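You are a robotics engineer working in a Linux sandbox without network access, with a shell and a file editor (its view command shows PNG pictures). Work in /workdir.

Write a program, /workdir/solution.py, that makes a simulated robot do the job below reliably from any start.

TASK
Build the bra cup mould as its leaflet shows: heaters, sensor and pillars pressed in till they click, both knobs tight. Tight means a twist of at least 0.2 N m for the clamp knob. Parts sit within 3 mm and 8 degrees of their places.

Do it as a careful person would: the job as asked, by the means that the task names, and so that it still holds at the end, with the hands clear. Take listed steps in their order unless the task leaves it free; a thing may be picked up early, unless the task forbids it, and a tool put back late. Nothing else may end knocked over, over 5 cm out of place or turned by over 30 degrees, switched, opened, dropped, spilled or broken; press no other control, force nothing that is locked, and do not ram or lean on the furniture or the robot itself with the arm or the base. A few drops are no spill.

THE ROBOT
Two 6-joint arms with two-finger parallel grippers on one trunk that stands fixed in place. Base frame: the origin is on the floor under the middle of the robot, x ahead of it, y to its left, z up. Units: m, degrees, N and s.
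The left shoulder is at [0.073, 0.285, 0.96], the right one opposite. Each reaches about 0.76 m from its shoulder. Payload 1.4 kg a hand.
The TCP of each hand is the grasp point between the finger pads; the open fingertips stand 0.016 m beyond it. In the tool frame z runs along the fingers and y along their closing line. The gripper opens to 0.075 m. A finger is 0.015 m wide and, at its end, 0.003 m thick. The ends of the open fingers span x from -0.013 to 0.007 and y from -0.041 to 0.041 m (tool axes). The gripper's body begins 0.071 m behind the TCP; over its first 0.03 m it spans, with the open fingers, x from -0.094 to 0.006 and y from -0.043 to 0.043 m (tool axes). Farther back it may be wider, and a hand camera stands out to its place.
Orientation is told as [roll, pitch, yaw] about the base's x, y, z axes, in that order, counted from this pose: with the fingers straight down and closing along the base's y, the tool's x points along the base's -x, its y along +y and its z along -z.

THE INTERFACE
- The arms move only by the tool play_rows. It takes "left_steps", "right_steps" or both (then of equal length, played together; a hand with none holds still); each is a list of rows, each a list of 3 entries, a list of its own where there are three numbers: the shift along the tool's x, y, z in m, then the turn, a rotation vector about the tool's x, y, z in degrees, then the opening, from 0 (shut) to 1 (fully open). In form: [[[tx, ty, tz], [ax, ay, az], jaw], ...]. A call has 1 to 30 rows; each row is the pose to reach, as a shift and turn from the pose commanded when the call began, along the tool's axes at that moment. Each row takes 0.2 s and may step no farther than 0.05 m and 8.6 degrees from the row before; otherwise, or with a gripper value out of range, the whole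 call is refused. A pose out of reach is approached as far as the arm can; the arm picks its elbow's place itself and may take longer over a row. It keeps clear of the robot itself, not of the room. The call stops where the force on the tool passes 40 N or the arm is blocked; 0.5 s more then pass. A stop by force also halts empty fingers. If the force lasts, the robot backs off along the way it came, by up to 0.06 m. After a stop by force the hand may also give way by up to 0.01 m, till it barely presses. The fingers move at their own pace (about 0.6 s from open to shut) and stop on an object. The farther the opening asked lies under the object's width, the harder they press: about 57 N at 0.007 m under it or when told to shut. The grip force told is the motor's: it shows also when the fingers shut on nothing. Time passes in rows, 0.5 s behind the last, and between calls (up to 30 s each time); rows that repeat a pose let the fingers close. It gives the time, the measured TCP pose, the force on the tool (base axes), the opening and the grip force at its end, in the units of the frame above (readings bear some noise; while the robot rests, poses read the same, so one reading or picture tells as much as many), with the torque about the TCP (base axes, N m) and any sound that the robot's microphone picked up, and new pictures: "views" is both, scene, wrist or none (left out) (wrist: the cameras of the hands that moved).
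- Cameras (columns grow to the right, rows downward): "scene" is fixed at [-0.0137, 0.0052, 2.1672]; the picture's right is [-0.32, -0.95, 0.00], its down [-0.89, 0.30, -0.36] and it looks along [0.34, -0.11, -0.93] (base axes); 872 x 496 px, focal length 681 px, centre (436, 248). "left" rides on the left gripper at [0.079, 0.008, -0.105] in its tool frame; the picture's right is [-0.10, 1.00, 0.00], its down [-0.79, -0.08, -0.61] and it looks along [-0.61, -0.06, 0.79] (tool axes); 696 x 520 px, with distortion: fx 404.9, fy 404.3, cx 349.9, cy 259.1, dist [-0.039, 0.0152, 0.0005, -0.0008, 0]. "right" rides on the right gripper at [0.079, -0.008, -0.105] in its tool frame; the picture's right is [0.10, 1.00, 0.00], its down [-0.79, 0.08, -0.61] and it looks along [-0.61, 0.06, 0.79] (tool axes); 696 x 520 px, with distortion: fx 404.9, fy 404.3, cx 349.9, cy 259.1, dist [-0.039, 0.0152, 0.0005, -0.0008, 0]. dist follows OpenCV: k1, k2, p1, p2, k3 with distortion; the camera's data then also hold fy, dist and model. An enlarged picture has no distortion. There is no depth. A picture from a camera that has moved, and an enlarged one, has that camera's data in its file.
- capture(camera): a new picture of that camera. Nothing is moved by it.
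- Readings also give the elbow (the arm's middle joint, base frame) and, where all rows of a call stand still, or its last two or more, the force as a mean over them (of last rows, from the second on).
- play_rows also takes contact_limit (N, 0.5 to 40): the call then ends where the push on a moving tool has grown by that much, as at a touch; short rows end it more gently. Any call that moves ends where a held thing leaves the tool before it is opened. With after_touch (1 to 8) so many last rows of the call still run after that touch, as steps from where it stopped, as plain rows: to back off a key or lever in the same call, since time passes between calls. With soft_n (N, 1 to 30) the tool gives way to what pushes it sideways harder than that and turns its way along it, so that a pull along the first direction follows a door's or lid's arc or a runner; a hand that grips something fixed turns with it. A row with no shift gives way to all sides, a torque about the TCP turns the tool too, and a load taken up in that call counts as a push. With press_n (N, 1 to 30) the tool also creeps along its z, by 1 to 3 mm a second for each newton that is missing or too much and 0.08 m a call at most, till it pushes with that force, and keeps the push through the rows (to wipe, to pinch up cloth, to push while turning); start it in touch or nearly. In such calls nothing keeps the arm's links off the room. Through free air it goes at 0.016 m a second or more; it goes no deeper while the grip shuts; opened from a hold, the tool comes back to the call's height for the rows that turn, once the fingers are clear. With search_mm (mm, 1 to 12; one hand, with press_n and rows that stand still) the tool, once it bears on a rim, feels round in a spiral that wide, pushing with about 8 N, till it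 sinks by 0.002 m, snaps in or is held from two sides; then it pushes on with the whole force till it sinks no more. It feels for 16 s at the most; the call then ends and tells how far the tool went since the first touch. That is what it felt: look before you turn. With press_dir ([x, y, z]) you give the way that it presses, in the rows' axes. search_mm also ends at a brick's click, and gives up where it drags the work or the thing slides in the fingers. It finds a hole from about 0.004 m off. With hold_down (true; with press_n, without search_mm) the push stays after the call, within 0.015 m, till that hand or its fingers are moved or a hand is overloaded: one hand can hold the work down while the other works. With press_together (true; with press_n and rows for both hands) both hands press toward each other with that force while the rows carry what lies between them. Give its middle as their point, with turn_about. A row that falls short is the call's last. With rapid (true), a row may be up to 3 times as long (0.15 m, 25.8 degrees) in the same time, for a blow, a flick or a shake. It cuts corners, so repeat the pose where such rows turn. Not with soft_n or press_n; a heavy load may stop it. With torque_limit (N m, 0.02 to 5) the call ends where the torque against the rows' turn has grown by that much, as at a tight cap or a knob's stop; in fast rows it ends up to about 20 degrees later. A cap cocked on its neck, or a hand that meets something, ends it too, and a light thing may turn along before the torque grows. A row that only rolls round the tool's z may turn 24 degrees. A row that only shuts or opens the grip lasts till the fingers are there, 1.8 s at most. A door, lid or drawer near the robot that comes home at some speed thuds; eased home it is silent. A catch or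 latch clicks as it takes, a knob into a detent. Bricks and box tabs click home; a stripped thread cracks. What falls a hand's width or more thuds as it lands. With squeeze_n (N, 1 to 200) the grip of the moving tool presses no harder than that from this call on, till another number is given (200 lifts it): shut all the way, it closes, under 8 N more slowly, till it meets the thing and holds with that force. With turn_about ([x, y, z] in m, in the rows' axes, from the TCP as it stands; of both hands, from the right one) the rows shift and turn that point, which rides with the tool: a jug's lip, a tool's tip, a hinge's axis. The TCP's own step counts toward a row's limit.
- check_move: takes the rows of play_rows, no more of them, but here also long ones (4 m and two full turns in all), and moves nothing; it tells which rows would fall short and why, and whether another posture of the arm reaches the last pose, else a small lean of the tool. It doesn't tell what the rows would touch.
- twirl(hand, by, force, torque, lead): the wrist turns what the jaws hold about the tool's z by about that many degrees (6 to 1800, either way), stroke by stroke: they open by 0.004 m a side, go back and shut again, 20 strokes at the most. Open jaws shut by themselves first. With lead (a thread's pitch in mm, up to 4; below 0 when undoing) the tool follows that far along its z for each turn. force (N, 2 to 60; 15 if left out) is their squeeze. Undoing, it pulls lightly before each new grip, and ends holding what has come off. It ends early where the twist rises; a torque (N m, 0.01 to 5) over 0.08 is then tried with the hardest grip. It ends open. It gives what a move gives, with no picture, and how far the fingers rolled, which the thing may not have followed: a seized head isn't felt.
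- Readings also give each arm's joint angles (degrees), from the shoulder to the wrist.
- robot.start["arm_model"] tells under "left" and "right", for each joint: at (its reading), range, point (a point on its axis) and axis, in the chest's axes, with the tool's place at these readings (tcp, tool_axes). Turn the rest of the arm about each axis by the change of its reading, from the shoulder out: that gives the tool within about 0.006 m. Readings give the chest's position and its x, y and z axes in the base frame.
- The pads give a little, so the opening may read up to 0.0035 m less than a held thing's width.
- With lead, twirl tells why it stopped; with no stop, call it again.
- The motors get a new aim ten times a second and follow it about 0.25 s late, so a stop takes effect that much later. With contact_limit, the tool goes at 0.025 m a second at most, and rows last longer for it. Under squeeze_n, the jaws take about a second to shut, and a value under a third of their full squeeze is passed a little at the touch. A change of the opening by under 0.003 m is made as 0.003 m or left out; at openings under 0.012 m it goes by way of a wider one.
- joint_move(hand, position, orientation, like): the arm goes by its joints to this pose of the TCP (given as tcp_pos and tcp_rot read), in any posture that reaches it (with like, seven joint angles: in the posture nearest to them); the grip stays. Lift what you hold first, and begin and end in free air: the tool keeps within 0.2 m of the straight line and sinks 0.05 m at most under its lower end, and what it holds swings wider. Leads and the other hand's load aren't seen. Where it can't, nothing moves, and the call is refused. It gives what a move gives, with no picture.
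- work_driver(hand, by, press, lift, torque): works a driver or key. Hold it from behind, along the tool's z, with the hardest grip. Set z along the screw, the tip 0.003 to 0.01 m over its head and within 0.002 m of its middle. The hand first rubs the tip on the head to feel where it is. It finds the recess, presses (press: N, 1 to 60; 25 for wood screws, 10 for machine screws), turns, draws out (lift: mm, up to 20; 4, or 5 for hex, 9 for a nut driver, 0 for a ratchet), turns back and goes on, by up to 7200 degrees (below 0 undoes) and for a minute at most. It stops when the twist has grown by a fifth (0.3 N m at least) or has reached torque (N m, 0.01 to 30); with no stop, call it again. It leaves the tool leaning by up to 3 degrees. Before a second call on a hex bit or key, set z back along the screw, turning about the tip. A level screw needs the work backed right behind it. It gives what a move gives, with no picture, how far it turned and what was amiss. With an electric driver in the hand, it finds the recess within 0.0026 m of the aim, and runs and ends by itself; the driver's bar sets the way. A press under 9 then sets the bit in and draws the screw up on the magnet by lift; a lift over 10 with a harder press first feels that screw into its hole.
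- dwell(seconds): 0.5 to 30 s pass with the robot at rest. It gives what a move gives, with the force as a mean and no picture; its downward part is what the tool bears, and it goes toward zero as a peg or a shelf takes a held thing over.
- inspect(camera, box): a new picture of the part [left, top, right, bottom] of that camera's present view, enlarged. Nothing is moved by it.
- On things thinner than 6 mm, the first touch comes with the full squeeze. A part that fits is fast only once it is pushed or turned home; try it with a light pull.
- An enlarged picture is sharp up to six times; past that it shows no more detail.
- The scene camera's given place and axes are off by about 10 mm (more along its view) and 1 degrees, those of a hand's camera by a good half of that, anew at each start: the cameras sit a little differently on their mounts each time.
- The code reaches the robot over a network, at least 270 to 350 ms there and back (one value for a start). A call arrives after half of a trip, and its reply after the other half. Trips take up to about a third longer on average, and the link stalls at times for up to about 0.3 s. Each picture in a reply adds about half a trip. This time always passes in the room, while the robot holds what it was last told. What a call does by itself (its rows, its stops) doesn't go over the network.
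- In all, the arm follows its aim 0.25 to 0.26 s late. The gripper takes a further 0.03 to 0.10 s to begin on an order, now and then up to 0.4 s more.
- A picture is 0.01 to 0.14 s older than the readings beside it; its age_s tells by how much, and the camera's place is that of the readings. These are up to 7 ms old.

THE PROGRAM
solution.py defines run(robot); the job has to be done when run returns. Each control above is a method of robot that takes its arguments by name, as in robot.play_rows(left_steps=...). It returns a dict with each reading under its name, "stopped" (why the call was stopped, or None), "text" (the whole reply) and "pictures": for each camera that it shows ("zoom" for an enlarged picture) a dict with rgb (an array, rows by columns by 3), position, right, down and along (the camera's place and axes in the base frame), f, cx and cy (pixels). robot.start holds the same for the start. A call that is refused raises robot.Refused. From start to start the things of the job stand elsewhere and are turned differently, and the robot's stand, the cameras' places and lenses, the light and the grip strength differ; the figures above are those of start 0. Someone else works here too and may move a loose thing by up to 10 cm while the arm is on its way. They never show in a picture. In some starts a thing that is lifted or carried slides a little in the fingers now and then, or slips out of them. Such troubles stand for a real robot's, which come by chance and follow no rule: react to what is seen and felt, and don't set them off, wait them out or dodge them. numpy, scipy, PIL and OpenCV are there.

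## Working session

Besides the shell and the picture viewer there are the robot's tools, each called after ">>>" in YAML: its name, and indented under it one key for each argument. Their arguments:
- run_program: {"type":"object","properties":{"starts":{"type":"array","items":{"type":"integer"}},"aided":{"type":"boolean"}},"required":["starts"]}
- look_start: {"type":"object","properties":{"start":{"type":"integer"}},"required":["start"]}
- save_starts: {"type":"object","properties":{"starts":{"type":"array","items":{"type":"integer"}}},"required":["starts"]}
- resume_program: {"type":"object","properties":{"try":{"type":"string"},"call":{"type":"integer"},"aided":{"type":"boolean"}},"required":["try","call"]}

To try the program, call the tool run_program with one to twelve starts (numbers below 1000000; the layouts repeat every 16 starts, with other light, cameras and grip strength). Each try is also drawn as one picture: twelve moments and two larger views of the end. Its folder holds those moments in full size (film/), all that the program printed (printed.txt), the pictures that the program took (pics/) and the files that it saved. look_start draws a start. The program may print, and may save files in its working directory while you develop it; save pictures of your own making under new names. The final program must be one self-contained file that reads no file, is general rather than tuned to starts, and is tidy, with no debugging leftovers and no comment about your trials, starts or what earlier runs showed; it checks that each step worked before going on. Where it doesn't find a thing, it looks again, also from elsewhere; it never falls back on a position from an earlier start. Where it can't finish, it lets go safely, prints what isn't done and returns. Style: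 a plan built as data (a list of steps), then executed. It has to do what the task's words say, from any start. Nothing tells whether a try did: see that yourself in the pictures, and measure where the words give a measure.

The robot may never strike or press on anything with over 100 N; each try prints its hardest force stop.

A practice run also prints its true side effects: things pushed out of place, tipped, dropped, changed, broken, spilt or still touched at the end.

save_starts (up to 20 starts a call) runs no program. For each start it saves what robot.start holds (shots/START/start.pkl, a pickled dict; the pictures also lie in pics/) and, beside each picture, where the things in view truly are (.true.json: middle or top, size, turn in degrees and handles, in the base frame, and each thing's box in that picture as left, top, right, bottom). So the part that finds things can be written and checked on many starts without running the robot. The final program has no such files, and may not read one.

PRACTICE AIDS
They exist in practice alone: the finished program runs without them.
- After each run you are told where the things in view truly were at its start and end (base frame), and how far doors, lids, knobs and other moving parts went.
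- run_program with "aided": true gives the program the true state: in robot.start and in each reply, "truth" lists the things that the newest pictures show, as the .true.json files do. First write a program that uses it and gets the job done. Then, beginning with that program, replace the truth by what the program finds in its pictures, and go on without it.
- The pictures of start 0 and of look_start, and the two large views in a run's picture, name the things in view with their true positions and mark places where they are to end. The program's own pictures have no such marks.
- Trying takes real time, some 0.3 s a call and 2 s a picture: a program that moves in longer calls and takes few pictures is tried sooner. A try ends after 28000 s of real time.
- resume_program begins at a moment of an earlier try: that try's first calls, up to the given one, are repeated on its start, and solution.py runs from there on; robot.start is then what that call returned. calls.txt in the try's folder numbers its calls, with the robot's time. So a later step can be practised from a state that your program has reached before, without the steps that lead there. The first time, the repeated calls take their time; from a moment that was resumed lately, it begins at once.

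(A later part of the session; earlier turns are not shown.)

```bash
cd /workdir; cat dev/src/30_arm.py dev/src/40_models.py
```

```text
# ------------------------------------------------------------------ the arms

SHOULDER, UPPER_ARM, FOREARM, WRIST, HAND_LENGTH, HAND_OFFSET = 0.02, 0.264, 0.2522, 0.074, 0.1663, 0.044
ELBOW_BEND = 13.76 * DEG
JOINT_RANGE = np.array([[-146, -86.8, 4, -86.8, -86.8, -116.8], [171, 116.8, 174, 86.8, 86.8, 116.8]]) * DEG
STIFFNESS = np.array([80.0, 80.0, 80.0, 10.0, 10.0, 10.0])
FRICTION = np.array([0.24, 0.85, 0.6, 0.4, 0.46, 0.42]) * DEG
GEAR_GIVE = np.array([0.05, 0.07, 0.03, 0.4, 0.2, 0.0]) * DEG
GEAR_PLAY = np.array([0.2, 0.0, 0.0, 0.08, 0.07, 0.07]) * DEG
PLAY_TORQUE = np.array([0.2, 0.2, 0.2, 0.04, 0.04, 0.04])
LINK_MASSES = np.array([1.24, 0.85, 0.46, 0.35, 0.55])
# How far off may be: the base's place and turn, the joint zeros, the camera's place and turn.
ERROR_SIZES = np.repeat([20 * MM, 1.5 * DEG, 3 * DEG, 3 * DEG, 7 * MM, 0.4 * DEG], 3)
FULL_OPENING = 0.075


def link_frames(q):
    """Frames at the shoulder, the elbow, the two wrist joints and the TCP, in the arm's base."""
    q = np.moveaxis(q, -1, 0)
    shoulder = rot("z", q[0]) @ shift(SHOULDER) @ rot("y", q[1])
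    elbow = shoulder @ shift(z=UPPER_ARM) @ rot("y", q[2] - ELBOW_BEND)
    pitch = elbow @ shift(z=FOREARM) @ rot("y", q[3] + ELBOW_BEND)
    yaw = pitch @ shift(z=WRIST) @ rot("x", q[4])
    return shoulder, elbow, pitch, yaw, yaw @ rot("z", q[5]) @ shift(HAND_OFFSET, 0, HAND_LENGTH)


def forward(q):
    return link_frames(q)[-1]


def backward(T):
    """Joint angles for TCP poses in the arm's base; not a number where out of reach."""
    wrist = (T @ shift(-HAND_OFFSET, 0, -HAND_LENGTH))[..., :3, 3]
    heading = np.arctan2(wrist[..., 1], wrist[..., 0])
    turned = rot("z", -heading) @ T
    pitch = np.arctan2(turned[..., 0, 2], turned[..., 2, 2]) % (2 * np.pi)
    yaw = -np.arcsin(np.clip(turned[..., 1, 2], -1, 1))
    rolled = rot("x", -yaw) @ rot("y", -pitch) @ turned
    out = np.hypot(wrist[..., 0], wrist[..., 1]) - SHOULDER - WRIST * np.sin(pitch)
    up = wrist[..., 2] - WRIST * np.cos(pitch)
    cosine = (out ** 2 + up ** 2 - UPPER_ARM ** 2 - FOREARM ** 2) / (2 * UPPER_ARM * FOREARM)
    bend = np.arccos(np.where(np.abs(cosine) < 1, cosine, np.nan))
    lift = np.arctan2(out, up) - np.arctan2(FOREARM * np.sin(bend), UPPER_ARM + FOREARM * np.cos(bend))
    return np.stack([heading, lift, bend + ELBOW_BEND, pitch - lift - bend - ELBOW_BEND, yaw,
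                     np.arctan2(rolled[..., 1, 0], rolled[..., 0, 0])], -1)


def joint_axes(q):
    """A point on each joint's axis, the axes, and the TCP pose."""
    shoulder, elbow, pitch, yaw, tcp = link_frames(q)
    points = np.array([np.zeros(3)] + [T[:3, 3] for T in (shoulder, elbow, pitch, yaw, yaw)])
    return points, np.array([Z, shoulder[:3, 1], elbow[:3, 1], pitch[:3, 1], yaw[:3, 0], yaw[:3, 2]]), tcp


def jacobian(q):
    points, axes, tcp = joint_axes(q)
    return np.c_[np.cross(axes, tcp[:3, 3] - points), axes].T


def holding_torque(q):
    """The torques with which the motors bear the arm's own weight."""
    p, axes, tcp = joint_axes(q)
    centres = np.array([(p[1] + p[2]) / 2, 0.45 * p[2] + 0.55 * p[3], 0.2 * p[3] + 0.8 * p[4], p[4],
                        p[4] + tcp[:3, :3] @ [0.005, 0, 0.085]])
    arms = np.cross(centres[None] - p[:, None], 9.81 * Z) * LINK_MASSES[:, None]
    return np.triu(np.einsum("jmk,jk->jm", arms, axes), -1).sum(1)


def gear_slip(q, command):
    """How far the links trail what the motors read."""
    torque = STIFFNESS * (command - q) + holding_torque(q)
    return GEAR_GIVE * torque + GEAR_PLAY * np.tanh(torque / PLAY_TORQUE)


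class Arm:
    """One arm: its calibrated kinematics, and moves that allow for its friction and softness.

    Joint angles are those of the links; only `motors` and `command` are as the motors read them.
    """

    def __init__(self, robot, side):
        self.robot, self.side = robot, side
        self.sign = 1 if side == "right" else -1
        self.mirror = np.array([self.sign, 1, 1, 1, self.sign, self.sign])
        self.limits = np.sort(JOINT_RANGE * self.mirror, 0)
        self.given_base = shift(0.06, -0.3 * self.sign, 0.96)
        self.errors, self.views = np.zeros(18), []
        self.read(robot.start)
        self.given_mount = inverse(self.given_base @ forward(self.motors)) @ given_place(robot.start["pictures"][side])
        self.command = self.motors.copy()
        self.opening = FULL_OPENING
        self.lags = np.array([-FRICTION, FRICTION])
        self.rising = np.ones(6, bool)
        self.held = self.grasp = None
        self.loaded = self.lost = False
        self.heard = ""

    def read(self, reply):
        angles = np.delete(reply[self.side + "_joint angles"], 2) - np.array([0, 0, 0, 0, 90, 0])
        axes = Rotation.from_euler("xyz", reply[self.side + "_tcp_rot"], degrees=True).as_matrix()
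        tcp = pose(reply[self.side + "_tcp_pos"], axes) @ rot("y", np.pi)
        self.motors = np.nanmean([angles * DEG * self.mirror, backward(inverse(self.given_base) @ tcp)], 0)
        self.width = reply[self.side + "_width"]
        self.reply = reply

    def call(self, control, **arguments):
        try:
            self.read(getattr(self.robot, control)(**arguments))
        except self.robot.Refused as refusal:
            raise Trouble(f"the {self.side} arm refused a move: {refusal}") from refusal
        return self.reply

    @property
    def base(self):
        return moved(self.given_base, self.errors[:6])

    @property
    def joints(self):
        return self.motors + self.errors[6:12] - gear_slip(self.motors, self.command)

    @property
    def tool(self):
        return self.base @ forward(self.joints)

    @property
    def mount(self):
        return moved(self.given_mount, self.errors[12:])

    def solve(self, T):
        return backward(inverse(self.base) @ T)

    def room(self, q):
        """The least angle left to a joint's limit; below zero where out of reach."""
        motors = q - self.errors[6:12]
        room = np.minimum(motors - self.limits[0], self.limits[1] - motors)
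        room[..., 2] = np.minimum(room[..., 2], np.minimum(q[..., 2], motors[..., 2]) - ELBOW_BEND - 12 * DEG)
        return np.nan_to_num(room.min(-1), nan=-1.0)

    def calibrate(self, place):
        """Refit the arm's errors, given where its camera truly is now."""
        self.views.append((self.motors - gear_slip(self.motors, self.command), place))
        joints, places = map(np.array, zip(*self.views))

        def misfit(sizes):
            errors = sizes * ERROR_SIZES
            camera = moved(self.given_base, errors[:6]) @ forward(joints + errors[6:12]) @ moved(self.given_mount, errors[12:])
            off = difference(camera @ shift(z=0.2), places @ shift(z=0.2))
            return np.r_[(off / np.repeat([0.5 * MM, 0.12 * DEG], 3)).ravel(), sizes]

        self.errors = least_squares(misfit, self.errors / ERROR_SIZES, loss="soft_l1", f_scale=2.0).x * ERROR_SIZES

    def resync(self):
        """Make the commanded pose known again, by an absolute move to where the arm is."""
        T = self.given_base @ forward(self.motors)
        angles = Rotation.from_matrix((T @ rot("y", np.pi))[:3, :3]).as_euler("xyz", degrees=True)
        command = self.motors.copy()
        self.call("joint_move", hand=self.side, position=T[:3, 3].tolist(), orientation=angles.tolist())
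        self.command, self.lost = command, False

    def send(self, commands, **options):
        """Play motor commands as rows, split where they are too long."""
        steps, last = [], self.command
        for command in np.clip(commands, self.limits[0] + 0.3 * DEG, self.limits[1] - 0.3 * DEG):
            command[2] = max(command[2], ELBOW_BEND + 4 * DEG)
            for count in range(1, 80):
                part = np.linspace(last, command, count + 1)
                poses = forward(part)
                twists = difference(poses[1:], poses[:-1])
                if (np.linalg.norm(twists.reshape(-1, 2, 3), axis=2) < [0.045, 8 * DEG]).all():
                    break
            steps += list(part[1:])
            last = command
        while steps:
            count = next(n for n in range(min(30, len(steps)), 0, -1)
                         if np.abs(steps[n - 1] - self.command).sum() < 170 * DEG or n == 1)
            part, steps = np.array(steps[:count]), steps[count:]
            twists = difference(inverse(forward(self.command)) @ forward(part), np.eye(4))
            rows = [[t[:3].tolist(), (t[3:] / DEG).tolist(), self.opening / FULL_OPENING] for t in twists]
            self.call("play_rows", **{self.side + "_steps": rows}, **options)
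            self.command = part[-1]
            self.heard += str(self.reply.get("heard") or "")
            if self.reply["stopped"] or "short by" in self.reply["text"]:
                self.command, self.lost = self.motors.copy(), True
                raise Trouble(f"the {self.side} arm was stopped: {self.reply['stopped'] or 'out of reach'}")

    def burden(self, q):
        """The wrench with which the tool bears what it carries."""
        if not self.loaded:
            return np.zeros(6)
        weight = 9.81 * self.held.kind.mass * Z
        lever = forward(q)[:3, :3] @ (inverse(self.grasp.pose) @ shift(z=self.held.kind.middle))[:3, 3]
        return np.r_[weight, np.cross(lever, weight)]

    def follow(self, path, wrench=np.zeros(6), learn=True, **options):
        """Lead the links along joint angles, pushing with a wrench (or one for each point).

        Each motor is told to go farther by the lag that its friction causes. In free air the lag is
        learnt from where the arm comes to rest.
        """
        last = self.joints
        commands = []
        for q, push in zip(path, np.broadcast_to(wrench, (len(path), 6))):
            self.rising = np.where(np.abs(q - last) > 0.15 * DEG, q > last, self.rising)
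            last = np.where(np.abs(q - last) > 0.15 * DEG, q, last)
            lag = np.where(self.rising, self.lags[1], self.lags[0]) + jacobian(q).T @ (push + self.burden(q)) / STIFFNESS
            commands.append(q - self.errors[6:12] + gear_slip(q, q + lag) + lag)
        self.send(np.array(commands), **options)
        if learn:
            miss = 0.4 * np.clip(path[-1] - self.joints, -2 * DEG, 2 * DEG)
            self.lags += miss * np.where([~self.rising, self.rising], 1.0, 0.5)
            middle = np.clip(self.lags.mean(0), -4 * DEG, 4 * DEG)
            half = np.clip((self.lags[1] - self.lags[0]) / 2, 0.3 * FRICTION, 2 * FRICTION)
            self.lags = np.array([middle - half, middle + half])

    def reach(self, poses):
        path = self.solve(poses)
        if self.room(path).min() < -0.5 * DEG:
            raise Trouble(f"the {self.side} arm does not reach")
        return path

    def line(self, T, step=0.015, **options):
        """Move the tool straight to a pose."""
        twist = difference(T, self.tool)
        count = int(max(np.linalg.norm(twist[:3]) / step, np.linalg.norm(twist[3:]) / (5 * DEG))) + 1
        self.follow(self.reach(between(self.tool, T, count)), **options)

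    def push(self, poses, forces):
        """Lead the tool through poses where it may touch things, with a force at each."""
        self.follow(self.reach(np.array(poses)), np.c_[forces, np.zeros((len(poses), 3))], learn=False)

    def relax(self):
        """Stop pushing, and bear no load."""
        self.loaded = False
        calm = self.motors + self.lags.mean(0)
        self.send(np.linspace(self.command, calm, 2 + int(np.abs(calm - self.command).max() / (3 * DEG)))[1:])

    def miss(self, T):
        """How far the fingers are from a pose."""
        twist = difference(T, self.tool)
        return np.linalg.norm(twist[:3]) + 0.02 * np.linalg.norm(twist[3:])

    def settle(self, T, tolerance=0.8 * MM, tries=5):
        for _ in range(tries):
            if self.miss(T) < tolerance:
                break
            self.line(T)

    def grip(self, opening, **options):
        self.opening = float(np.clip(opening, 0, FULL_OPENING))
        self.send(np.array([self.command]), **options)
        return self.width

    def look(self, box=None):
        """A picture of the hand's camera, enlarged where a box is given."""
        if box is None:
            data = self.robot.capture(camera=self.side)["pictures"][self.side]
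        else:
            data = self.robot.inspect(camera=self.side, box=[float(v) for v in box])["pictures"]["zoom"]
        return Picture.of(data, self.tool @ self.mount)
# ------------------------------------------------------------------ the parts


def rectangle(x, y, z):
    corners = [(x, y, z), (-x, y, z), (-x, -y, z), (x, -y, z)]
    return list(zip(corners, corners[1:] + corners[:1]))


def slab(x, y, z, holes=(), dark=1):
    """A block from its half sizes and its range in z, with (x, y, radius) holes; all in mm."""
    x, y, z = x * MM, y * MM, np.multiply(z, MM)
    return Shape(box((-x, x), (-y, y), z), [(a * MM, b * MM, z[1], r * MM, dark) for a, b, r in holes],
                 lines=rectangle(x, y, z[1]))


def turned(profile, rings=None):
    """A round body from its (radius, z) profile and the rings that show, in mm."""
    shape = Shape(Solids(), [(0, 0, z * MM, r * MM, 0) for r, z in rings or profile])
    for (r0, z0), (r1, z1) in itertools.pairwise(np.multiply(profile, MM)):
        if z1 > z0 + 2.5 * MM:
            shape.cones.append((0, 0, z0, r0, z1, r1))
        if z1 > z0:
            steps = np.linspace((r0, z0), (r1, z1), int(abs(r1 - r0) / (4 * MM)) + 2)
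            for low, high in itertools.pairwise(steps):
                shape.solids += cylinder(min(low[0], high[0]), (low[1], high[1]))
    return shape


def headed(pin, head):
    """A pin with a head, from their radii in mm."""
    return turned([(pin - 0.7, 0), (pin, 1), (pin, 17), (head, 17), (head, 35.5), (head - 0.8, 37)],
                  [(pin - 0.7, 0.1), (pin, 17), (head, 17), (head - 0.8, 36.8)])


@dataclass
class Grasp:
    """The tool's pose on a part, the width held, the opening beforehand and a cost.

    A grasp that is not firm serves only to move a part over the table.
    """
    pose: np.ndarray
    width: float
    opening: float
    cost: float = 0.0
    firm: bool = True


def pinch(at, lean, bite, width, cost=0.0, play=16):
    """Fingers that lean about their closing line and reach past a point by bite; in mm and degrees."""
    T = at @ tool_axes(0, lean * DEG) @ shift(-1.0 * MM, 0, (bite - 16) * MM)
    return Grasp(T, width * MM, min((width + play) * MM, FULL_OPENING), cost)


def low_bite(depth, tilt):
    """The bite that takes the fingertips' lowest corner a depth below the point, at a tilt."""
    return (depth - 6 * abs(np.sin(tilt * DEG))) / np.cos(tilt * DEG)


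def rod_grasps(radius, height, bite, lying_height):
    """Grasps of a round part: from above while it stands, and by the fingertips while it lies."""
    grasps = []
    for play, cost in ((16, 0.0), (9, 0.4)):
        grasps += [pinch(shift(z=height * MM), lean, bite, 2 * radius, cost, play) for lean in (-30, -15, 0, 15, 30, 40, 50, 58)]
        grasps += [pinch(shift(z=lying_height * MM), lean, low_bite(radius - 1.2, abs(lean) - 90), 2 * radius, cost + 0.3, play)
                   for lean in (-115, -90, -65, -45, -37, 56, 70, 90, 115, 143)]
    return grasps


def rest_pose(height, tilt, spot):
    """A part tilted by some degrees, with the point spot of its axis at a height; in mm."""
    return shift(z=height * MM) @ rot("y", tilt * DEG) @ shift(z=-spot * MM)


@dataclass(eq=False)
class Kind:
    """A kind of thing: how it looks, how it may lie about and how it may be held.

    tint names its colour and size is how wide that shows. rests tell its poses on a level surface, and
    symmetry by how many degrees it may be turned about its axis.
    """
    name: str
    count: int
    shape: Shape
    tint: str
    size: float
    rests: list
    grasps: list = field(default_factory=list)
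    squeeze: float = 200
    mass: float = 0.0
    symmetry: int = 15

    @property
    def round(self):
        return self.symmetry < 180

    @property
    def middle(self):
        return self.rests[0][2] * MM

    @property
    def radius(self):
        return self.shape.solids.halves[:, 0].max()

    @property
    def length(self):
        return np.max(self.shape.solids.poses[:, 2, 3] + self.shape.solids.halves[:, 2])

    @property
    def spread(self):
        """How widely and in what steps its outline is sought round a first guess, in mm."""
        return (32, 4) if not self.tint else (4.5, 2.25) if self.size < 0.03 else (20, 5) if self.round else (72, 8)

    @property
    def spins(self):
        return rot("z", np.arange(0, 360, self.symmetry) * DEG)


PLATE_TOP = TABLE + 21 * MM
PILLAR_HOLES = [(62, 122), (62, -122), (-62, 122), (-62, -122)]
HEATER_HOLES = [(66, 64), (66, -64), (-66, 64), (-66, -64)]
DIE_HOLES = [(0, -64), (0, 64)]
SENSOR_HOLES = [(-30, 0)]
STUDS = [(62, 0), (-62, 0)]
PLATE_HOLES = [(*at, radius) for holes, radius in ((PILLAR_HOLES, 6), (HEATER_HOLES, 5.1), (DIE_HOLES, 15.2), (SENSOR_HOLES, 3.1))
               for at in holes]
STUD = turned([(4, 0), (4, 65), (3, 66)], [(4, 65)])
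PLATE = Kind("plate", 1, slab(80, 138, (-21, 0), PLATE_HOLES).plus(STUD, (62 * MM, 0, 0)).plus(STUD, (-62 * MM, 0, 0)), "", 0.16,
             [(21, 0, 0)], symmetry=360)
HEATER = Kind("heater", 4, headed(5, 8), "white", 14 * MM,
              [(8, 90, 27), (10, 180, 27)], rod_grasps(8, 29, 6, 27))
SENSOR = Kind("sensor", 1, headed(3, 6.5), "yellow", 12 * MM,
              [(6.5, 90, 27), (10, 180, 27)], rod_grasps(6.5, 29, 6, 27))
PILLAR = Kind("pillar", 4, turned([(4, 0), (6, 2), (6, 83), (4, 85)]), "", 12 * MM,
              [(6, 90, 42.5)], rod_grasps(6, 66, 13, 58), mass=0.07)
SPRING = Kind("spring", 4, turned([(10, 0), (10, 46)], [(10, 0), (10, 46), (6.6, 46)]), "blue", 18 * MM,
              [(23, 0, 23), (10, 90, 23)], rod_grasps(10, 35, 9, 30), squeeze=25)
KNOB = Kind("knob", 2, turned([(9, 0), (9, 4), (14, 4), (14, 14)], [(14, 4), (14, 14), (4.3, 14)]), "black", 22 * MM,
            [(10, 0, 10)], [pinch(shift(z=9 * MM), lean, low_bite(6.5, lean), 28, cost, play)
                           for play, cost in ((16, 0.0), (9, 0.4)) for lean in (-20, -10, 0, 10, 20, 30, 40, 47, 53)], squeeze=30)
DIE = Kind("die", 2, turned([(14.7, 0), (14.7, 11), (26, 14.5), (41, 27.5), (49.5, 41), (52, 56)], [(52, 56), (46.3, 56)]), "steel", 0.07,
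           [(30, 0, 28), (40, 0, 28), (31, 22, 28), (30, 43, 28)],
           [pinch(shift(0, side * 48 * MM, 48 * MM) @ rot("x", -side * 10 * DEG), lean, 9, 6, play=20)
            for side in (-1, 1) for lean in range(-40, 51, 10)], mass=0.2)
FRAME_HOLES = [(*at, radius) for holes, radius in ((PILLAR_HOLES, 6.5), (STUDS, 4.9), (DIE_HOLES, 48.4)) for at in holes]
FRAME = Kind("frame", 1, slab(80, 138, (0, 6), FRAME_HOLES, 0).plus(slab(23, 7.5, (6, 28)), (0, 0, 0)), "red", 0.16,
             [(6, 0, 6), (18, 0, 6)],
             [pinch(shift(z=19 * MM) @ rot("z", turn * DEG), lean, low_bite(10, lean), width, cost)
              for turn, width, cost in ((0, 15, 0.0), (90, 46, 0.3)) for lean in range(-30, 51, 10)], mass=0.4, symmetry=180)
RACK_PILLARS = [(35, y) for y in (100, 50, 0, -50)]
RACK_HOLES = {HEATER: [(-35, y) for y in (100, 50, 0, -50)], SENSOR: [(0, -100)], PILLAR: RACK_PILLARS}
RACK = Kind("rack", 1, slab(60, 125, (-22, 0), [(*at, 6.15) for at in RACK_HOLES[HEATER]] + [(0, -100, 4.1)]), "wood", 0.12,
            [(22, 0, 0)], symmetry=360)
DIE_RACK = Kind("die rack", 1, slab(41, 120, (-22, 0), [(0, -70, 16.5), (0, 70, 16.5)]), "wood", 0.07,
                [(22, 0, 0)], symmetry=360)
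# Seats in a host: their places, the height of the part's lowest tip there and how deep it goes, in mm.
SEATS = {(PLATE, HEATER): (HEATER_HOLES, -17, 17), (PLATE, SENSOR): (SENSOR_HOLES, -17, 17),
         (PLATE, PILLAR): (PILLAR_HOLES, -16, 16), (PLATE, DIE): (DIE_HOLES, -10, 10),
         (PLATE, SPRING): (PILLAR_HOLES, 0, 69), (PLATE, FRAME): ([(0, 0)], 46, 23), (PLATE, KNOB): (STUDS, 58, 8),
         (RACK, HEATER): (RACK_HOLES[HEATER], -17, 17), (RACK, SENSOR): (RACK_HOLES[SENSOR], -17, 17),
         (RACK, PILLAR): (RACK_PILLARS, -17.5, 17.5), (DIE_RACK, DIE): ([(0, -70), (0, 70)], -10, 10)}
SNAPS = (HEATER, SENSOR, PILLAR)
PARTS = (HEATER, SENSOR, PILLAR, DIE, SPRING, FRAME, KNOB)

# The leaflet stands on the middle of its foot. Its edges and ruled lines run between (y, z) ends, in mm.
LEAFLET_SETBACK, TABLE_DEPTH = 0.385, 0.595
LEAFLET_LEAN = rot("y", 29.5 * DEG)
LEAFLET_LINES = ([[(y, low), (y, 260)] for y, low in ((-210, 0), (-101, 96), (0, 8), (101, 96), (210, 0))]
                 + [[(-210, z), (210, z)] for z in (0, 96, 185)] + [[(-41, 12), (-41, 80)], [(-41, 80), (-158, 80)]])
LEAFLET = Shape(box((0, 0.15), (-0.21, 0.21), (0, 0.3)).at(LEAFLET_LEAN),
                lines=[apply(LEAFLET_LEAN, np.c_[[0, 0], ends] * MM) for ends in LEAFLET_LINES])
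# What stands round the table: other work and a shelf, seen from the plate, and a column at its left end.
NEIGHBOURS = box((-0.4, 0.5), (-1.3, -0.69), (-0.1, 0.19)) + box((0.37, 0.9), (-1.3, 1.0), (-0.1, 0.2))
COLUMN = box((-0.15, 0.5), (0.015, 0.5), (-0.7, 1.2))
WIDE_LEAFLET = box((0, 0.15), (-0.28, 0.28), (0, 0.3)).at(shift(0.11, 0, -0.021) @ LEAFLET_LEAN)
TRUNK = (box((-0.2, 0.19), (-0.6, 0.6), (0.6, 0.9)) + box((-0.3, 0.1), (-0.1, 0.1), (0.9, 1.6))
         + cylinder(0.08, (0.9, 1.04), 0.06, 0.3) + cylinder(0.08, (0.9, 1.04), 0.06, -0.3))
```

```bash
cd /workdir; cat dev/src/45_finding.py dev/src/50_motion.py
```

```text
# ------------------------------------------------------------------ finding things

SURE = 1.05  # the merit of a fit above which it hardly ever is a mistake


def overhead(picture, height, step):
    """Pixels of a grid on a level plane round the picture's middle, and which of them show."""
    middle = picture.on_level(picture.centre * [1, 0.7], height)
    middle = picture.eye + (middle - picture.eye) * min(1.0, 0.5 / np.linalg.norm(middle - picture.eye))
    radius = np.clip(1.1 * np.linalg.norm(middle - picture.eye), 0.15, 0.32)
    x, y = np.meshgrid(*[np.arange(v - radius, v + radius, step) for v in middle[:2]])
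    points = np.stack([x, y, np.full(x.shape, height)], -1)
    pixels = picture.project(points)
    steep = picture.eye[2] - height > 0.3 * np.linalg.norm(points - picture.eye, axis=2)
    return points, pixels, picture.sees(pixels) & steep & (picture.sample(picture.clear, pixels) > 0)


def tint_map(tone, shown, tint, table_tone):
    """How much each pixel has of a tint: 1 is just enough."""
    red, green, blue = np.moveaxis(tone - table_tone, -1, 0)
    if tint in ("white", "black"):
        light = (red + green + blue) / 3
        coarse = np.where(shown, light, np.median(light[shown]))[::3, ::3]
        around = cv2.medianBlur(np.clip(128 + 60 * coarse, 0, 255).astype(np.uint8), 15)
        contrast = light - (cv2.resize(around, light.shape[::-1]) - 128.0) / 60
        colourless = np.abs(red - blue) < 0.25
        return colourless * np.clip(contrast / (0.1 if tint == "white" else -0.4), -1, 2.5)
    return np.clip({"blue": (blue - red) / 0.35,
                    "yellow": (green - blue - np.abs(red - green)) / 0.35,
                    "red": (red - green - np.abs(green - blue)) / 0.2,
                    "steel": np.minimum(blue - red, 0.1) / 0.06,
                    "wood": np.minimum(red - green, green - blue) / 0.07}[tint], 0, 2.5)


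def seeds(picture, kind, level, table_tone):
    """Points at which a thing of this kind may show: by its colour, or else all over."""
    step = max(kind.size / 12, 1.2 * MM)
    points, pixels, shown = overhead(picture, level + kind.rests[0][0] * MM, step)
    if not shown.any():
        return np.zeros((0, 3))
    if not kind.tint:
        every = int(0.06 / step)
        return points[::every, ::every][cv2.dilate(shown.astype(np.uint8), disc(every // 3))[::every, ::every] > 0]
    amount = shown * tint_map(picture.sample(picture.tone, pixels), shown, kind.tint, table_tone)
    amount = cv2.GaussianBlur(amount.astype(np.float32), (0, 0), 0.3 * kind.size / step)
    if kind is DIE:
        return points[::7, ::7][amount[::7, ::7] > 0.6]
    peaks = (amount > 0.7) & (amount >= cv2.dilate(amount, disc(int(0.9 * kind.size / step))))
    return points[peaks][np.argsort(-amount[peaks])]


def slack_of(kind, scale=1.0):
    """How far a thing's pose may be off from where it was thought to lie."""
    if kind is DIE:
        return freedom([4 * scale] * 3, [6 * scale] * 3)
    if kind.round:
        return freedom([3 * scale, 3 * scale, 1.2], [1.5, 1.5, 6 * scale])
    return freedom([4 * scale, 4 * scale, 1.5], [1.5 if kind is FRAME else 0.3] * 2 + [2 * scale])


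def refit(pictures, kind, start, others, scale=1.0, tries=4):
    """The best of a few fits of a thing that lies near a pose."""
    twists, chance = slack_of(kind, scale), np.random.default_rng(0)
    best = fit_outline(pictures, kind.shape, start, twists, 5 * MM * scale, others)
    for _ in range(tries - 1):
        nudged = moved(best.pose, twists @ chance.normal(size=6) * [1, 1, kind is DIE, kind is DIE, kind is DIE, 1])
        best = max(best, fit_outline(pictures, kind.shape, nudged, twists, 3 * MM, others), key=lambda fit: fit.support)
    return best


def sightings(picture, kind, level, points, others):
    """Fits of things of a kind that rest on a level near some points, the best first."""
    spread, step = kind.spread
    offsets = np.stack(grid(*[np.arange(-spread, spread + 1e-6, step) * MM] * 2, [0.0]), 1)
    guesses = []
    for pixel in picture.project(points):
        poses = []
        for height, tilt, spot in kind.rests:
            headings = np.arange(0, 360, 4 if not kind.round else 15 if tilt % 180 else 360) * DEG
            place = picture.on_level(pixel, level + height * MM)
            poses += list(shift(*place[:2], level) @ rot("z", headings) @ rest_pose(height, tilt, spot))
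        guesses += search_outline([picture], kind.shape, poses, offsets, 0.7 * step * MM, 3)
    guesses.sort(key=lambda guess: -guess[0])
    fits = [fit_outline([picture], kind.shape, T, slack_of(kind), 1.2 * step * MM, others)
            for score, T in guesses[:3 * kind.count + 6] if score > 0.15]
    return sorted(fits, key=lambda fit: -fit.merit)


@dataclass(eq=False)
class Thing:
    """A thing on the bench. It may sit in a host, and is done once it is fitted to the mould."""
    kind: Kind
    pose: np.ndarray
    merit: float = 0.0
    host: "Thing" = None
    done: bool = False

    @property
    def solids(self):
        return self.kind.shape.solids.at(self.pose)

    @property
    def middle(self):
        return (self.pose @ shift(z=self.kind.middle))[:3, 3]


@dataclass
class Place:
    """Where a thing may be put: its pose, how deep it goes into which host there, and a cost."""
    pose: np.ndarray
    depth: float = 0.0
    host: Thing = None
    cost: float = 0.0
# ------------------------------------------------------------------ moving clear of things

# A finger in slices along the tool's z: from, to, back edge, front edge and thickness, in mm.
FINGER_SLICES = np.array([(16, 11, -4, 7, 3.5), (11, 4, -8, 7, 5), (4, -6, -13, 8, 8), (-6, -18, -20, 9, 11),
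                          (-18, -30, -29, 10, 15), (-30, -42, -42, 12, 19), (-42, -51, -64, 13, 22),
                          (-51, -66, -93, 15, 26)])
FOLDED = np.array([0, -22, 98, 82, 0, 0]) * DEG
FOLDED_ARM = box((-0.16, 0.31), (-0.075, 0.075), (0.09, 0.43))


def hand_solids(opening):
    """Fingers and gripper body in the tool frame."""
    solids = box((-0.094, 0.018), (-0.05, 0.05), (-0.1, -0.066))
    for high, low, back, front, thick in FINGER_SLICES * MM:
        for sense in (-1, 1):
            solids += box((back, front), sorted([sense * opening / 2, sense * (opening / 2 + thick)]), (low, high))
    return solids


def skin(solids, spacing=9 * MM):
    """Points that cover the surface of some solids."""
    points = []
    for T, half, is_round in zip(solids.poses, solids.halves, solids.rounds):
        local = np.stack(grid(*[np.linspace(-1, 1, int(2 * h / spacing) + 2) for h in half]), 1)
        local = local[np.abs(local).max(1) > 0.999]
        if is_round:
            local[:, :2] = unit(local[:, :2]) * np.abs(local[:, :2]).max(1, keepdims=True)
        points.append(apply(T, local * half))
    return np.concatenate(points)


@lru_cache(maxsize=64)
def hand_balls(arm, opening):
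    """Balls (x, y, z, radius) in the tool frame that cover the hand and its camera with a margin."""
    points = np.unique(np.round(skin(hand_solids(opening), 14 * MM) / (2 * MM)), axis=0, return_index=True)[1]
    points = skin(hand_solids(opening), 14 * MM)[points]
    camera = box((-0.01, 0.01), (-0.01, 0.01), (-0.024, 0)).at(arm.given_mount)
    rod = np.linspace(camera.poses[0, :3, 3], [-0.02, 0, -0.122], 9)[1:]
    motor = np.linspace([-HAND_OFFSET, 0, -0.11], [-HAND_OFFSET, 0, -HAND_LENGTH], 4)
    return np.vstack([np.c_[group, np.broadcast_to(radius, len(group))] for group, radius in (
        (points, np.clip(-0.03 * points[:, 2], 0, 3 * MM)), (skin(camera, 0.02), 2.5 * MM), (rod, 0.012), (motor, 0.036))])


def lowest(arm, q, balls):
    """The height of the lowest of the tool's balls, for each q."""
    tcp = arm.base @ forward(q)
    return np.min(tcp[..., 2, :3] @ balls[:, :3].T - balls[:, 3], -1) + tcp[..., 2, 3]


def clearance(arm, q, solids, balls):
    """The least gap between the arm with these balls on its tool and the solids, for each q."""
    _, elbow, pitch, yaw, tcp = (arm.base @ T for T in link_frames(q))
    links = np.stack([yaw[:, :3, 3]] + [pitch[:, :3, 3] * (1 - k) + elbow[:, :3, 3] * k for k in (0, 0.2, 0.4, 0.6)], 1)
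    points = np.concatenate([apply(tcp, balls[:, :3]), links], 1)
    radii = np.r_[balls[:, 3], np.full(links.shape[1], 0.04)]
    gaps = np.empty(points.shape[:2])
    for group, far in ((radii < 0.01, 0.035), (radii >= 0.01, 0.07)):
        gaps[:, group] = solids.distance(points[:, group], far) - radii[group]
    return gaps.min(1)


def joint_path(corners, stride=0.03):
    """Joint angles through some corners, in even steps that ease off at both ends."""
    weights = np.array([0.55, 0.55, 0.4, 0.3, 0.3, 0.25])
    lengths = np.r_[0, np.cumsum(np.linalg.norm(np.diff(corners, axis=0) * weights, axis=1) + 1e-9)]
    count = int(lengths[-1] / stride) + 2
    even = np.arange(1, count + 1) / count
    along = lengths[-1] * (even - np.sin(2 * np.pi * even) / (2 * np.pi) * min(1.0, 6 / count))
    return np.stack([np.interp(along, lengths, column) for column in np.transpose(corners)], 1)


def route(arm, start, goal, solids, balls, chance):
    """A joint path that keeps clear, by lifting at the shoulder, folding the arm or swerving on the way."""
    def detours(q):
        lifted = [q - [0, angle * DEG, 0, 0, 0, 0] for angle in (0, 5, 11, 20)]
        return lifted + [q + share * (FOLDED - q) * [0, 1, 1, 1, 1, 0] for share in (0.5, 1.0)]

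    ends, ups, downs = np.array([start, goal]), detours(start), detours(goal)
    ways = [[ups[a], downs[b]] for a, b in sorted(itertools.product(range(6), repeat=2), key=sum)]
    ways += [[ups[a], (ups[4] + downs[4]) / 2 + chance.normal(size=6) * 20 * DEG, downs[b] + chance.normal(size=6) * 2 * b * DEG]
             for a, b in chance.integers(6, size=(60, 2))]
    end_gaps, end_heights = clearance(arm, ends, solids, balls) - 2 * MM, lowest(arm, ends, balls) - 3 * MM
    best, best_gap = None, -0.01
    for way in ways:
        corners = np.array([start, *way, goal])
        path = joint_path(corners, 0.014)
        away = np.linalg.norm(forward(path)[:, None, :3, 3] - forward(ends)[:, :3, 3], axis=2)
        gap = (lowest(arm, path, balls) - np.minimum((end_heights + 0.5 * np.maximum(away - 0.02, 0)).min(1), TABLE + 0.07)).min()
        if gap > best_gap and arm.room(corners).min() >= min(0.0, arm.room(ends).min()):
            gap = min(gap, (clearance(arm, path, solids, balls) - np.minimum((end_gaps + 0.2 * away).min(1), 0.02)).min())
            if gap > best_gap:
                best, best_gap = joint_path(corners), gap
            if gap >= 0:
                break
    return best


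def viewpoints(arm, targets, distances, slants, solids, chance):
    """Joint angles, drawn by chance, from which the camera sees a target a little above the fingertips."""
    count = 6000
    heading, spin = chance.uniform(-np.pi, np.pi, (2, count))
    cameras = (shift(*chance.choice(targets, count).T) @ tool_axes(heading, chance.uniform(*slants, count) * DEG, spin)
               @ shift(z=-chance.uniform(*distances, count)) @ rot("x", -14 * DEG))
    q = arm.solve(cameras @ inverse(arm.mount))
    q = q[arm.room(q) > 6 * DEG][:150]
    return q[clearance(arm, q, solids, hand_balls(arm, FULL_OPENING)) > 0.025]
```

```bash
cd /workdir; cat dev/src/60_bench.py
```

```text
# ------------------------------------------------------------------ the bench


class Bench:
    """What is known of the work table, and how the arms move over it and look at it."""

    def __init__(self, robot):
        self.arms = [Arm(robot, side) for side in ("right", "left")]
        self.mould = self.table = None
        self.front, self.left_end = -0.2, 0.5
        self.leaflet = Solids()
        self.unknown = box((0.22, 1.2), (-1.0, 0.7), (TABLE, 0.85))
        self.things = []
        self.spots = self.bare = None
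        self.table_tones = {arm.side: [] for arm in self.arms}
        self.last_pictures = {}
        self.chance = np.random.default_rng(0)

    def loose(self, kind):
        return [thing for thing in self.things if thing.kind is kind and not thing.done]

    def guests(self, host):
        return [thing for thing in self.things if thing.host is host]

    def solids(self, without=()):
        """Everything on the table."""
        return sum((thing.solids for thing in self.things if thing not in without and not self.holder(thing)), self.leaflet)

    def holder(self, thing):
        return next((arm for arm in self.arms if arm.held is thing), None)

    def other(self, arm):
        return self.arms[arm is self.arms[0]]

    def obstacles(self, arm, without=()):
        """All but the table top that this arm has to keep off."""
        solids = TRUNK + FOLDED_ARM.at(self.other(arm).given_base) + self.unknown + self.solids(without)
        return solids + (NEIGHBOURS + COLUMN.at(shift(0, self.left_end))).at(self.table) if self.mould else solids

    def on_table(self, points, margin=0.0):
        x, y, _ = apply(inverse(self.table), points).T
        return (x > self.front + margin) & (x < self.front + TABLE_DEPTH - margin) & (y > margin - 0.68) & (y < self.left_end - margin)

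    def set_pose(self, thing, T):
        """Note a thing's pose; what sits in it goes along."""
        for guest in self.guests(thing):
            guest.pose = T @ inverse(thing.pose) @ guest.pose
        thing.pose = T

    def shape_of(self, host):
        shape = host.kind.shape
        for guest in self.guests(host):
            shape = shape.plus(guest.kind.shape, (inverse(host.pose) @ guest.pose)[:3, 3])
        return shape

    # ---- moving

    def travel(self, arm, goals, opening=None):
        """Take an arm through free air to the first of some postures that it can get to."""
        self.fold(self.other(arm))
        self.steer(arm, goals, arm.opening if opening is None else opening)

    def fold(self, arm):
        if np.abs(arm.joints - FOLDED).max() > 8 * DEG:
            self.steer(arm, [FOLDED], arm.opening)

    def steer(self, arm, goals, opening):
        balls = hand_balls(arm, max(arm.width, opening))
        if arm.held:
            load = skin(arm.held.kind.shape.solids.at(inverse(arm.grasp.pose)), max(9 * MM, arm.held.kind.size / 6))
            balls = np.r_[balls, np.c_[load, np.zeros(len(load))]]
        for goal in goals[:6]:
            if arm.lost:
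                arm.resync()
            path = route(arm, arm.joints, goal, self.obstacles(arm), balls, self.chance)
            if path is not None:
                arm.opening = opening
                try:
                    return arm.follow(path)
                except Trouble:
                    if arm.held:
                        raise
        raise Trouble(f"the {arm.side} arm finds no free way")

    def views_of(self, arm, point, nearest):
        """Postures from which the camera looks down at a point, from about as near as told."""
        for farther in (0.0, 0.05, 0.1, 0.2):
            q = viewpoints(arm, [point], (nearest, nearest + 0.04 + farther), (0, 45 + 100 * farther), self.obstacles(arm), self.chance)
            if len(q) > 20:
                break
        return q

    def view(self, arm, point, nearest, like):
        """A picture of a point from a steep place, in a posture like the given one."""
        q = self.views_of(arm, point, nearest)
        steep = -(arm.base @ forward(q) @ arm.mount)[:, 2, 2]
        self.travel(arm, q[np.argsort(np.linalg.norm(q - like, axis=1) - 2 * steep)], FULL_OPENING)
        return self.look(arm)

    def look(self, arm, box=None):
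        picture = arm.look(box)
        picture.cover(hand_solids(arm.width).at(arm.tool))
        keep(picture, f"p{arm.robot.n}")  # dev
        return picture

    # ---- calibrating on the plate

    def see_plate(self, picture, slack):
        """The plate's pose as its holes show in this picture, or None."""
        holes = np.multiply(PLATE_HOLES, MM)
        T, matched = match_holes(picture, holes, PLATE_TOP, slack, self.mould.pose if self.mould else None)
        if len(matched) < 5:
            return None
        points = np.c_[holes[list(matched), :2], np.zeros(len(matched))]
        pixels, twists = np.array(list(matched.values())), freedom([30] * 3, [5] * 3)
        amounts = least_squares(lambda a: np.r_[(picture.project(apply(moved(T, twists @ a), points)) - pixels).ravel(), a],
                                np.zeros(6), loss="soft_l1").x
        fit = fit_outline([picture], PLATE.shape, moved(T, twists @ amounts), freedom([5] * 3, [1.5] * 3), 3 * MM)
        return fit.pose if fit.support > 0.55 else None

    def find_plate(self, arm):
        for x, y in ((0.52, -0.07), (0.45, -0.2), (0.62, -0.1), (0.45, 0.05)) * 2:
            q = viewpoints(arm, [(x, y, PLATE_TOP)], (0.38, 0.44), (15, 45), self.obstacles(arm), self.chance)
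            if len(q):
                self.travel(arm, q[np.abs(q - arm.joints).sum(1).argsort()])
                picture = self.look(arm)
                T = self.see_plate(picture, 0.2)
                if T is not None:
                    self.mould = Thing(PLATE, flat(T, PLATE_TOP), done=True)
                    self.things.append(self.mould)
                    arm.calibrate(self.mould.pose @ inverse(T) @ picture.place)
                    self.centre_on(arm)
                    return
        raise Trouble("the plate is not in sight")

    def locate_plate(self, arm):
        """Find the plate anew after it has moved."""
        for attempt in range(4):
            T = self.see_plate(self.view(arm, self.mould.middle, 0.27 + 0.03 * attempt, arm.joints), 0.06)
            if T is not None:
                log("plate", mm(difference(T, self.mould.pose)))  # dev
                return self.set_pose(self.mould, flat(T, PLATE_TOP))
        raise Trouble("the plate is not in sight")

    def centre_on(self, arm):
        """Shift and turn the world frame so that this arm's base lies where the robot tells it."""
        change = flat(arm.given_base) @ inverse(flat(arm.base @ rot("z", arm.errors[6])))
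        self.mould.pose = change @ self.mould.pose
        arm.views = [(joints, change @ place) for joints, place in arm.views]
        arm.calibrate(arm.views.pop()[1])
        self.table, self.leaflet = self.mould.pose, WIDE_LEAFLET.at(self.mould.pose)

    def calibrate(self, arm, count=9):
        """Look at the plate from postures that differ much and fit the arm's errors; give the pictures."""
        taken, pictures = [arm.joints], []
        for attempt in range(2 * count):
            q = self.views_of(arm, self.mould.middle, 0.36 - 0.035 * min(len(arm.views), 3))
            novelty = np.linalg.norm((q[:, None] - taken) * [2, 1, 1, 1, 1, 0.5], axis=2).min(1)
            steep = -(arm.base @ forward(q) @ arm.mount)[:, 2, 2]
            self.travel(arm, q[np.argsort(-novelty if arm.views else 0.3 * np.abs(q[:, 4]) - steep - attempt * novelty)])
            taken.append(arm.joints)
            picture = self.look(arm)
            T = self.see_plate(picture, 0.2 if len(arm.views) < 3 else 0.06)
            log(arm.side, attempt, None if T is None else mm(difference(T, self.mould.pose)))  # dev
            if T is not None:
                arm.calibrate(self.mould.pose @ inverse(T) @ picture.place)
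                pictures.append(picture)
                if arm is self.arms[0]:
                    self.centre_on(arm)
            if len(arm.views) >= count:
                break
        if len(pictures) < 5:
            raise Trouble(f"the {arm.side} camera does not make out the plate")
        self.last_pictures[arm.side] = pictures[-1]
        return [Picture(p.rgb, p.f, p.centre, place).cover(p.screen.at(place @ inverse(p.place)))
                for p, (_, place) in zip(pictures, arm.views[-len(pictures):])]

    def find_leaflet(self, pictures):
        """Place the leaflet, and by it the table's edges."""
        offsets = np.stack(grid(np.arange(-0.05, 0.051, 0.004), np.arange(-0.08, 0.081, 0.005), [0.0]), 1)
        plate = flat(self.mould.pose, TABLE)
        guesses = search_outline(pictures, LEAFLET, plate @ shift(0.148) @ rot("z", np.arange(-10, 11) * DEG), offsets, 3 * MM, 3)
        fit = max((fit_outline(pictures, LEAFLET, T, freedom([3, 3, 1], [0.1, 1, 0.7]), 4 * MM) for _, T in guesses),
                  key=lambda fit: fit.support)
        log("leaflet", fit.support, fit.count, mm(difference(fit.pose, self.mould.pose)))  # dev
        if fit.support > 0.4:
            self.leaflet = LEAFLET.solids.at(flat(fit.pose, TABLE))
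        self.front = (inverse(plate) @ fit.pose)[0, 3] - LEAFLET_SETBACK
        spots = np.stack(grid(np.arange(0.1, 1.1, 0.015), np.arange(-1.0, 0.7, 0.015), [TABLE]), 1)
        self.spots = spots[self.on_table(spots, -0.03) & (self.leaflet.distance(spots) > 0.005)]
        self.bare = np.zeros(len(self.spots))

    # ---- finding the parts

    def sight(self, picture, eye, axes):
        """How well a camera like this picture's would show each spot of the table from a place."""
        rays = self.spots + 0.015 * Z - eye
        length = np.linalg.norm(rays, axis=1)
        pixels = picture.project(picture.eye + rays @ axes @ picture.place[:3, :3].T)
        return (picture.sees(pixels) * picture.sample(picture.open_view, pixels[None])[0]
                * np.clip((-rays[:, 2] / length - 0.35) / 0.35, 0, 1) * np.clip((0.6 - length) / 0.17, 0, 1))

    def scan(self, need, least):
        """Pictures from the places that show most of the spots that need a look."""
        need = need * (self.solids().distance(self.spots + 0.01 * Z) > 0)
        arm = max(self.arms, key=lambda arm: np.abs(arm.joints - FOLDED).max())
        for _ in range(24):
            options = []
            for hand in (arm, self.other(arm)) if need.max() > 0.3 else ():
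                q = viewpoints(hand, self.spots[need > 0.3], (0.3, 0.45), (0, 48), self.obstacles(hand), self.chance)
                for joints, camera in zip(q, hand.base @ forward(q) @ hand.mount):
                    gain = np.minimum(need, self.sight(self.last_pictures[hand.side], camera[:3, 3], camera[:3, :3])).sum()
                    options.append((gain / (1 + 0.08 * np.abs(joints - hand.joints).sum() + 0.6 * (hand is not arm)), hand, joints))
            if not options or max(option[0] for option in options) < least:
                return
            options.sort(key=lambda option: -option[0])
            arm = options[0][1]
            self.travel(arm, [joints for _, hand, joints in options if hand is arm], FULL_OPENING)
            picture = self.look(arm)
            shown = self.sight(picture, picture.eye, picture.place[:3, :3])
            hidden = self.solids().hide(self.spots + 0.01 * Z, picture.eye)
            need = np.maximum(0, need - shown * np.where(hidden, 0.4, 1.0))
            self.note_table(picture, arm, (shown > 0) & ~hidden)
            yield picture, arm

    def note_table(self, picture, arm, shown):
        """Learn the table's colour, and which of its spots are bare."""
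        tones = picture.sample(picture.tone, picture.project(self.spots)[None])[0]
        self.table_tones[arm.side].extend(tones[shown & self.on_table(self.spots, 0.02) & (np.ptp(tones, axis=1) < 0.35)])
        hue = np.ptp(tones - np.median(self.table_tones[arm.side], 0), axis=1)
        self.bare += shown * np.where(hue < 0.12, 1.0, -1.0)

    def detect(self, picture, arm, kind, level=TABLE):
        """Note the things of a kind that a picture shows on a level."""
        others = self.solids(self.loose(kind) + (self.loose(DIE_RACK) if kind is DIE else self.loose(DIE) * (kind is DIE_RACK)))
        points = seeds(picture, kind, level, np.median(self.table_tones[arm.side], 0))
        points = points[self.on_table(points, -0.04) & (others.distance(points) > 2 * MM)]
        points = points[~others.hide(points, picture.eye)]
        if level > TABLE:
            points = points[others.distance(points * [1, 1, 0] + level * Z) < 2 * MM]
        for fit in sightings(picture, kind, level, points[:15] if kind.tint and kind is not DIE else points, others):
            thing = Thing(kind, fit.pose, fit.merit)
            hull = np.r_[skin(thing.solids), [thing.middle]]
            twins = [twin for twin in self.loose(kind) if twin.solids.distance(hull).min() < -1.5 * MM
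                     or np.linalg.norm(twin.middle - thing.middle) < 0.7 * kind.size]
            if (fit.support > 0.55 and fit.count > 20 and np.mean(others.distance(hull) < -3 * MM) < 0.02
                    and all(twin.merit < fit.merit and not twin.host for twin in twins)):
                self.things = [other for other in self.things if other not in twins] + [thing]

    def surroundings(self, thing):
        """What may hide a thing in a picture."""
        return self.solids([thing] + (self.loose(DIE_RACK) if thing.kind is DIE else []))

    def place_host(self, host, picture, others=None):
        """Correct the pose of the plate or a rack by a picture; tell whether it shows there."""
        fit = fit_outline([picture], self.shape_of(host), host.pose, freedom([3, 3, 1.5], [0.2, 0.2, 0.8]), 6 * MM,
                          self.solids([host] + self.guests(host)) + (others or Solids()))
        log("host", host.kind.name, round(fit.support, 2), fit.count, mm(difference(fit.pose, host.pose)))  # dev
        if fit.support > 0.45:
            self.set_pose(host, fit.pose)
        return fit.support > 0.45

    def recheck(self, thing, pictures):
        """Correct a thing's pose by close pictures; tell whether the last one shows it there."""
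        kind, others, picture = thing.kind, self.surroundings(thing), pictures[-1]
        if kind is PLATE:
            return self.place_host(thing, picture)
        if thing.host:
            self.place_host(thing.host, picture)
            fit = fit_outline(pictures[-1:], kind.shape, thing.pose, freedom([1.5, 1.5, 0.5], [0.5] * 3), 3 * MM, others)
        else:
            fit = refit(pictures, kind, thing.pose, others)
            level = TABLE if thing.middle[2] < TABLE + 0.026 or kind.size > 0.03 else PLATE_TOP
            for guess in sightings(picture, kind, level, thing.middle[None], others)[:3] if kind.round else ():
                rival = refit(pictures, kind, guess.pose, others, tries=1)
                if rival.merit > 1.15 * fit.merit:
                    fit = rival
        last = fit_outline([picture], kind.shape, fit.pose, 0.3 * slack_of(kind), 2 * MM, others)
        log("recheck", kind.name, round(fit.support, 2), round(last.support, 2), last.count, mm(difference(fit.pose, thing.pose)))  # dev
        if last.support > 0.5:
            thing.pose = fit.pose
        return last.support > 0.5

    def missing(self, kind):
        return kind.count - sum(thing.kind is kind and (thing.done or thing.merit > SURE) for thing in self.things)

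    def survey(self):
        """Look over the whole table, and again while something is missing."""
        kinds = (RACK, FRAME, DIE, DIE_RACK, SPRING, KNOB, SENSOR, HEATER)
        for again in range(3):
            need = np.ones(len(self.spots))
            views = list(self.scan(need, 6 + 10 * again))
            for kind in kinds:
                for picture, arm in views if self.missing(kind) > 0 else ():
                    self.detect(picture, arm, kind)
                found = sorted(self.loose(kind), key=lambda thing: -thing.merit)
                self.things = [thing for thing in self.things if thing not in found[kind.count + kind.round:]]
                if found and not kind.round:
                    found[0].pose = refit([p for p, _ in views], kind, found[0].pose, self.solids(found)).pose
                if kind is RACK and found and not self.guests(found[0]):
                    self.things += [Thing(PILLAR, place.pose, 2 * SURE, found[0]) for place in self.seats(found[0], PILLAR)]
            log("survey", len(views), [(t.kind.name, round(t.merit, 2), (t.middle / MM).round()) for t in self.things])  # dev
            if all(self.missing(kind) <= 0 for kind in kinds if kind is not DIE_RACK):
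                break
        self.unknown = Solids()
        for thing in self.loose(FRAME) + self.loose(DIE):
            self.left_end = max(self.left_end, apply(inverse(self.table), skin(thing.solids))[:, 1].max())

    def search(self, kind, near):
        """Look for a thing that is not where it was: first round that place, then all over."""
        distance = np.linalg.norm(self.spots[:, :2] - near[:2], axis=1)
        for need, least in ((1.0 * (distance < 0.15), 2), (np.ones(len(distance)), 8), (1.0 * (distance < 0.25), 2)):
            for picture, arm in self.scan(need, least):
                for level in (TABLE, PLATE_TOP):
                    self.detect(picture, arm, kind, level)
                    if self.missing(kind) <= 0:
                        return

    def seats(self, host, kind):
        """The host's seats for a kind that are still free."""
        places, height, depth = SEATS[host.kind, kind]
        seats = [Place(host.pose @ shift(x * MM, y * MM, height * MM), depth * MM, host) for x, y in places]
        return [seat for seat in seats if all(np.linalg.norm((thing.pose - seat.pose)[:2, 3]) > 0.01 or self.holder(thing)
                                              for thing in self.things if thing.kind is kind)]
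```

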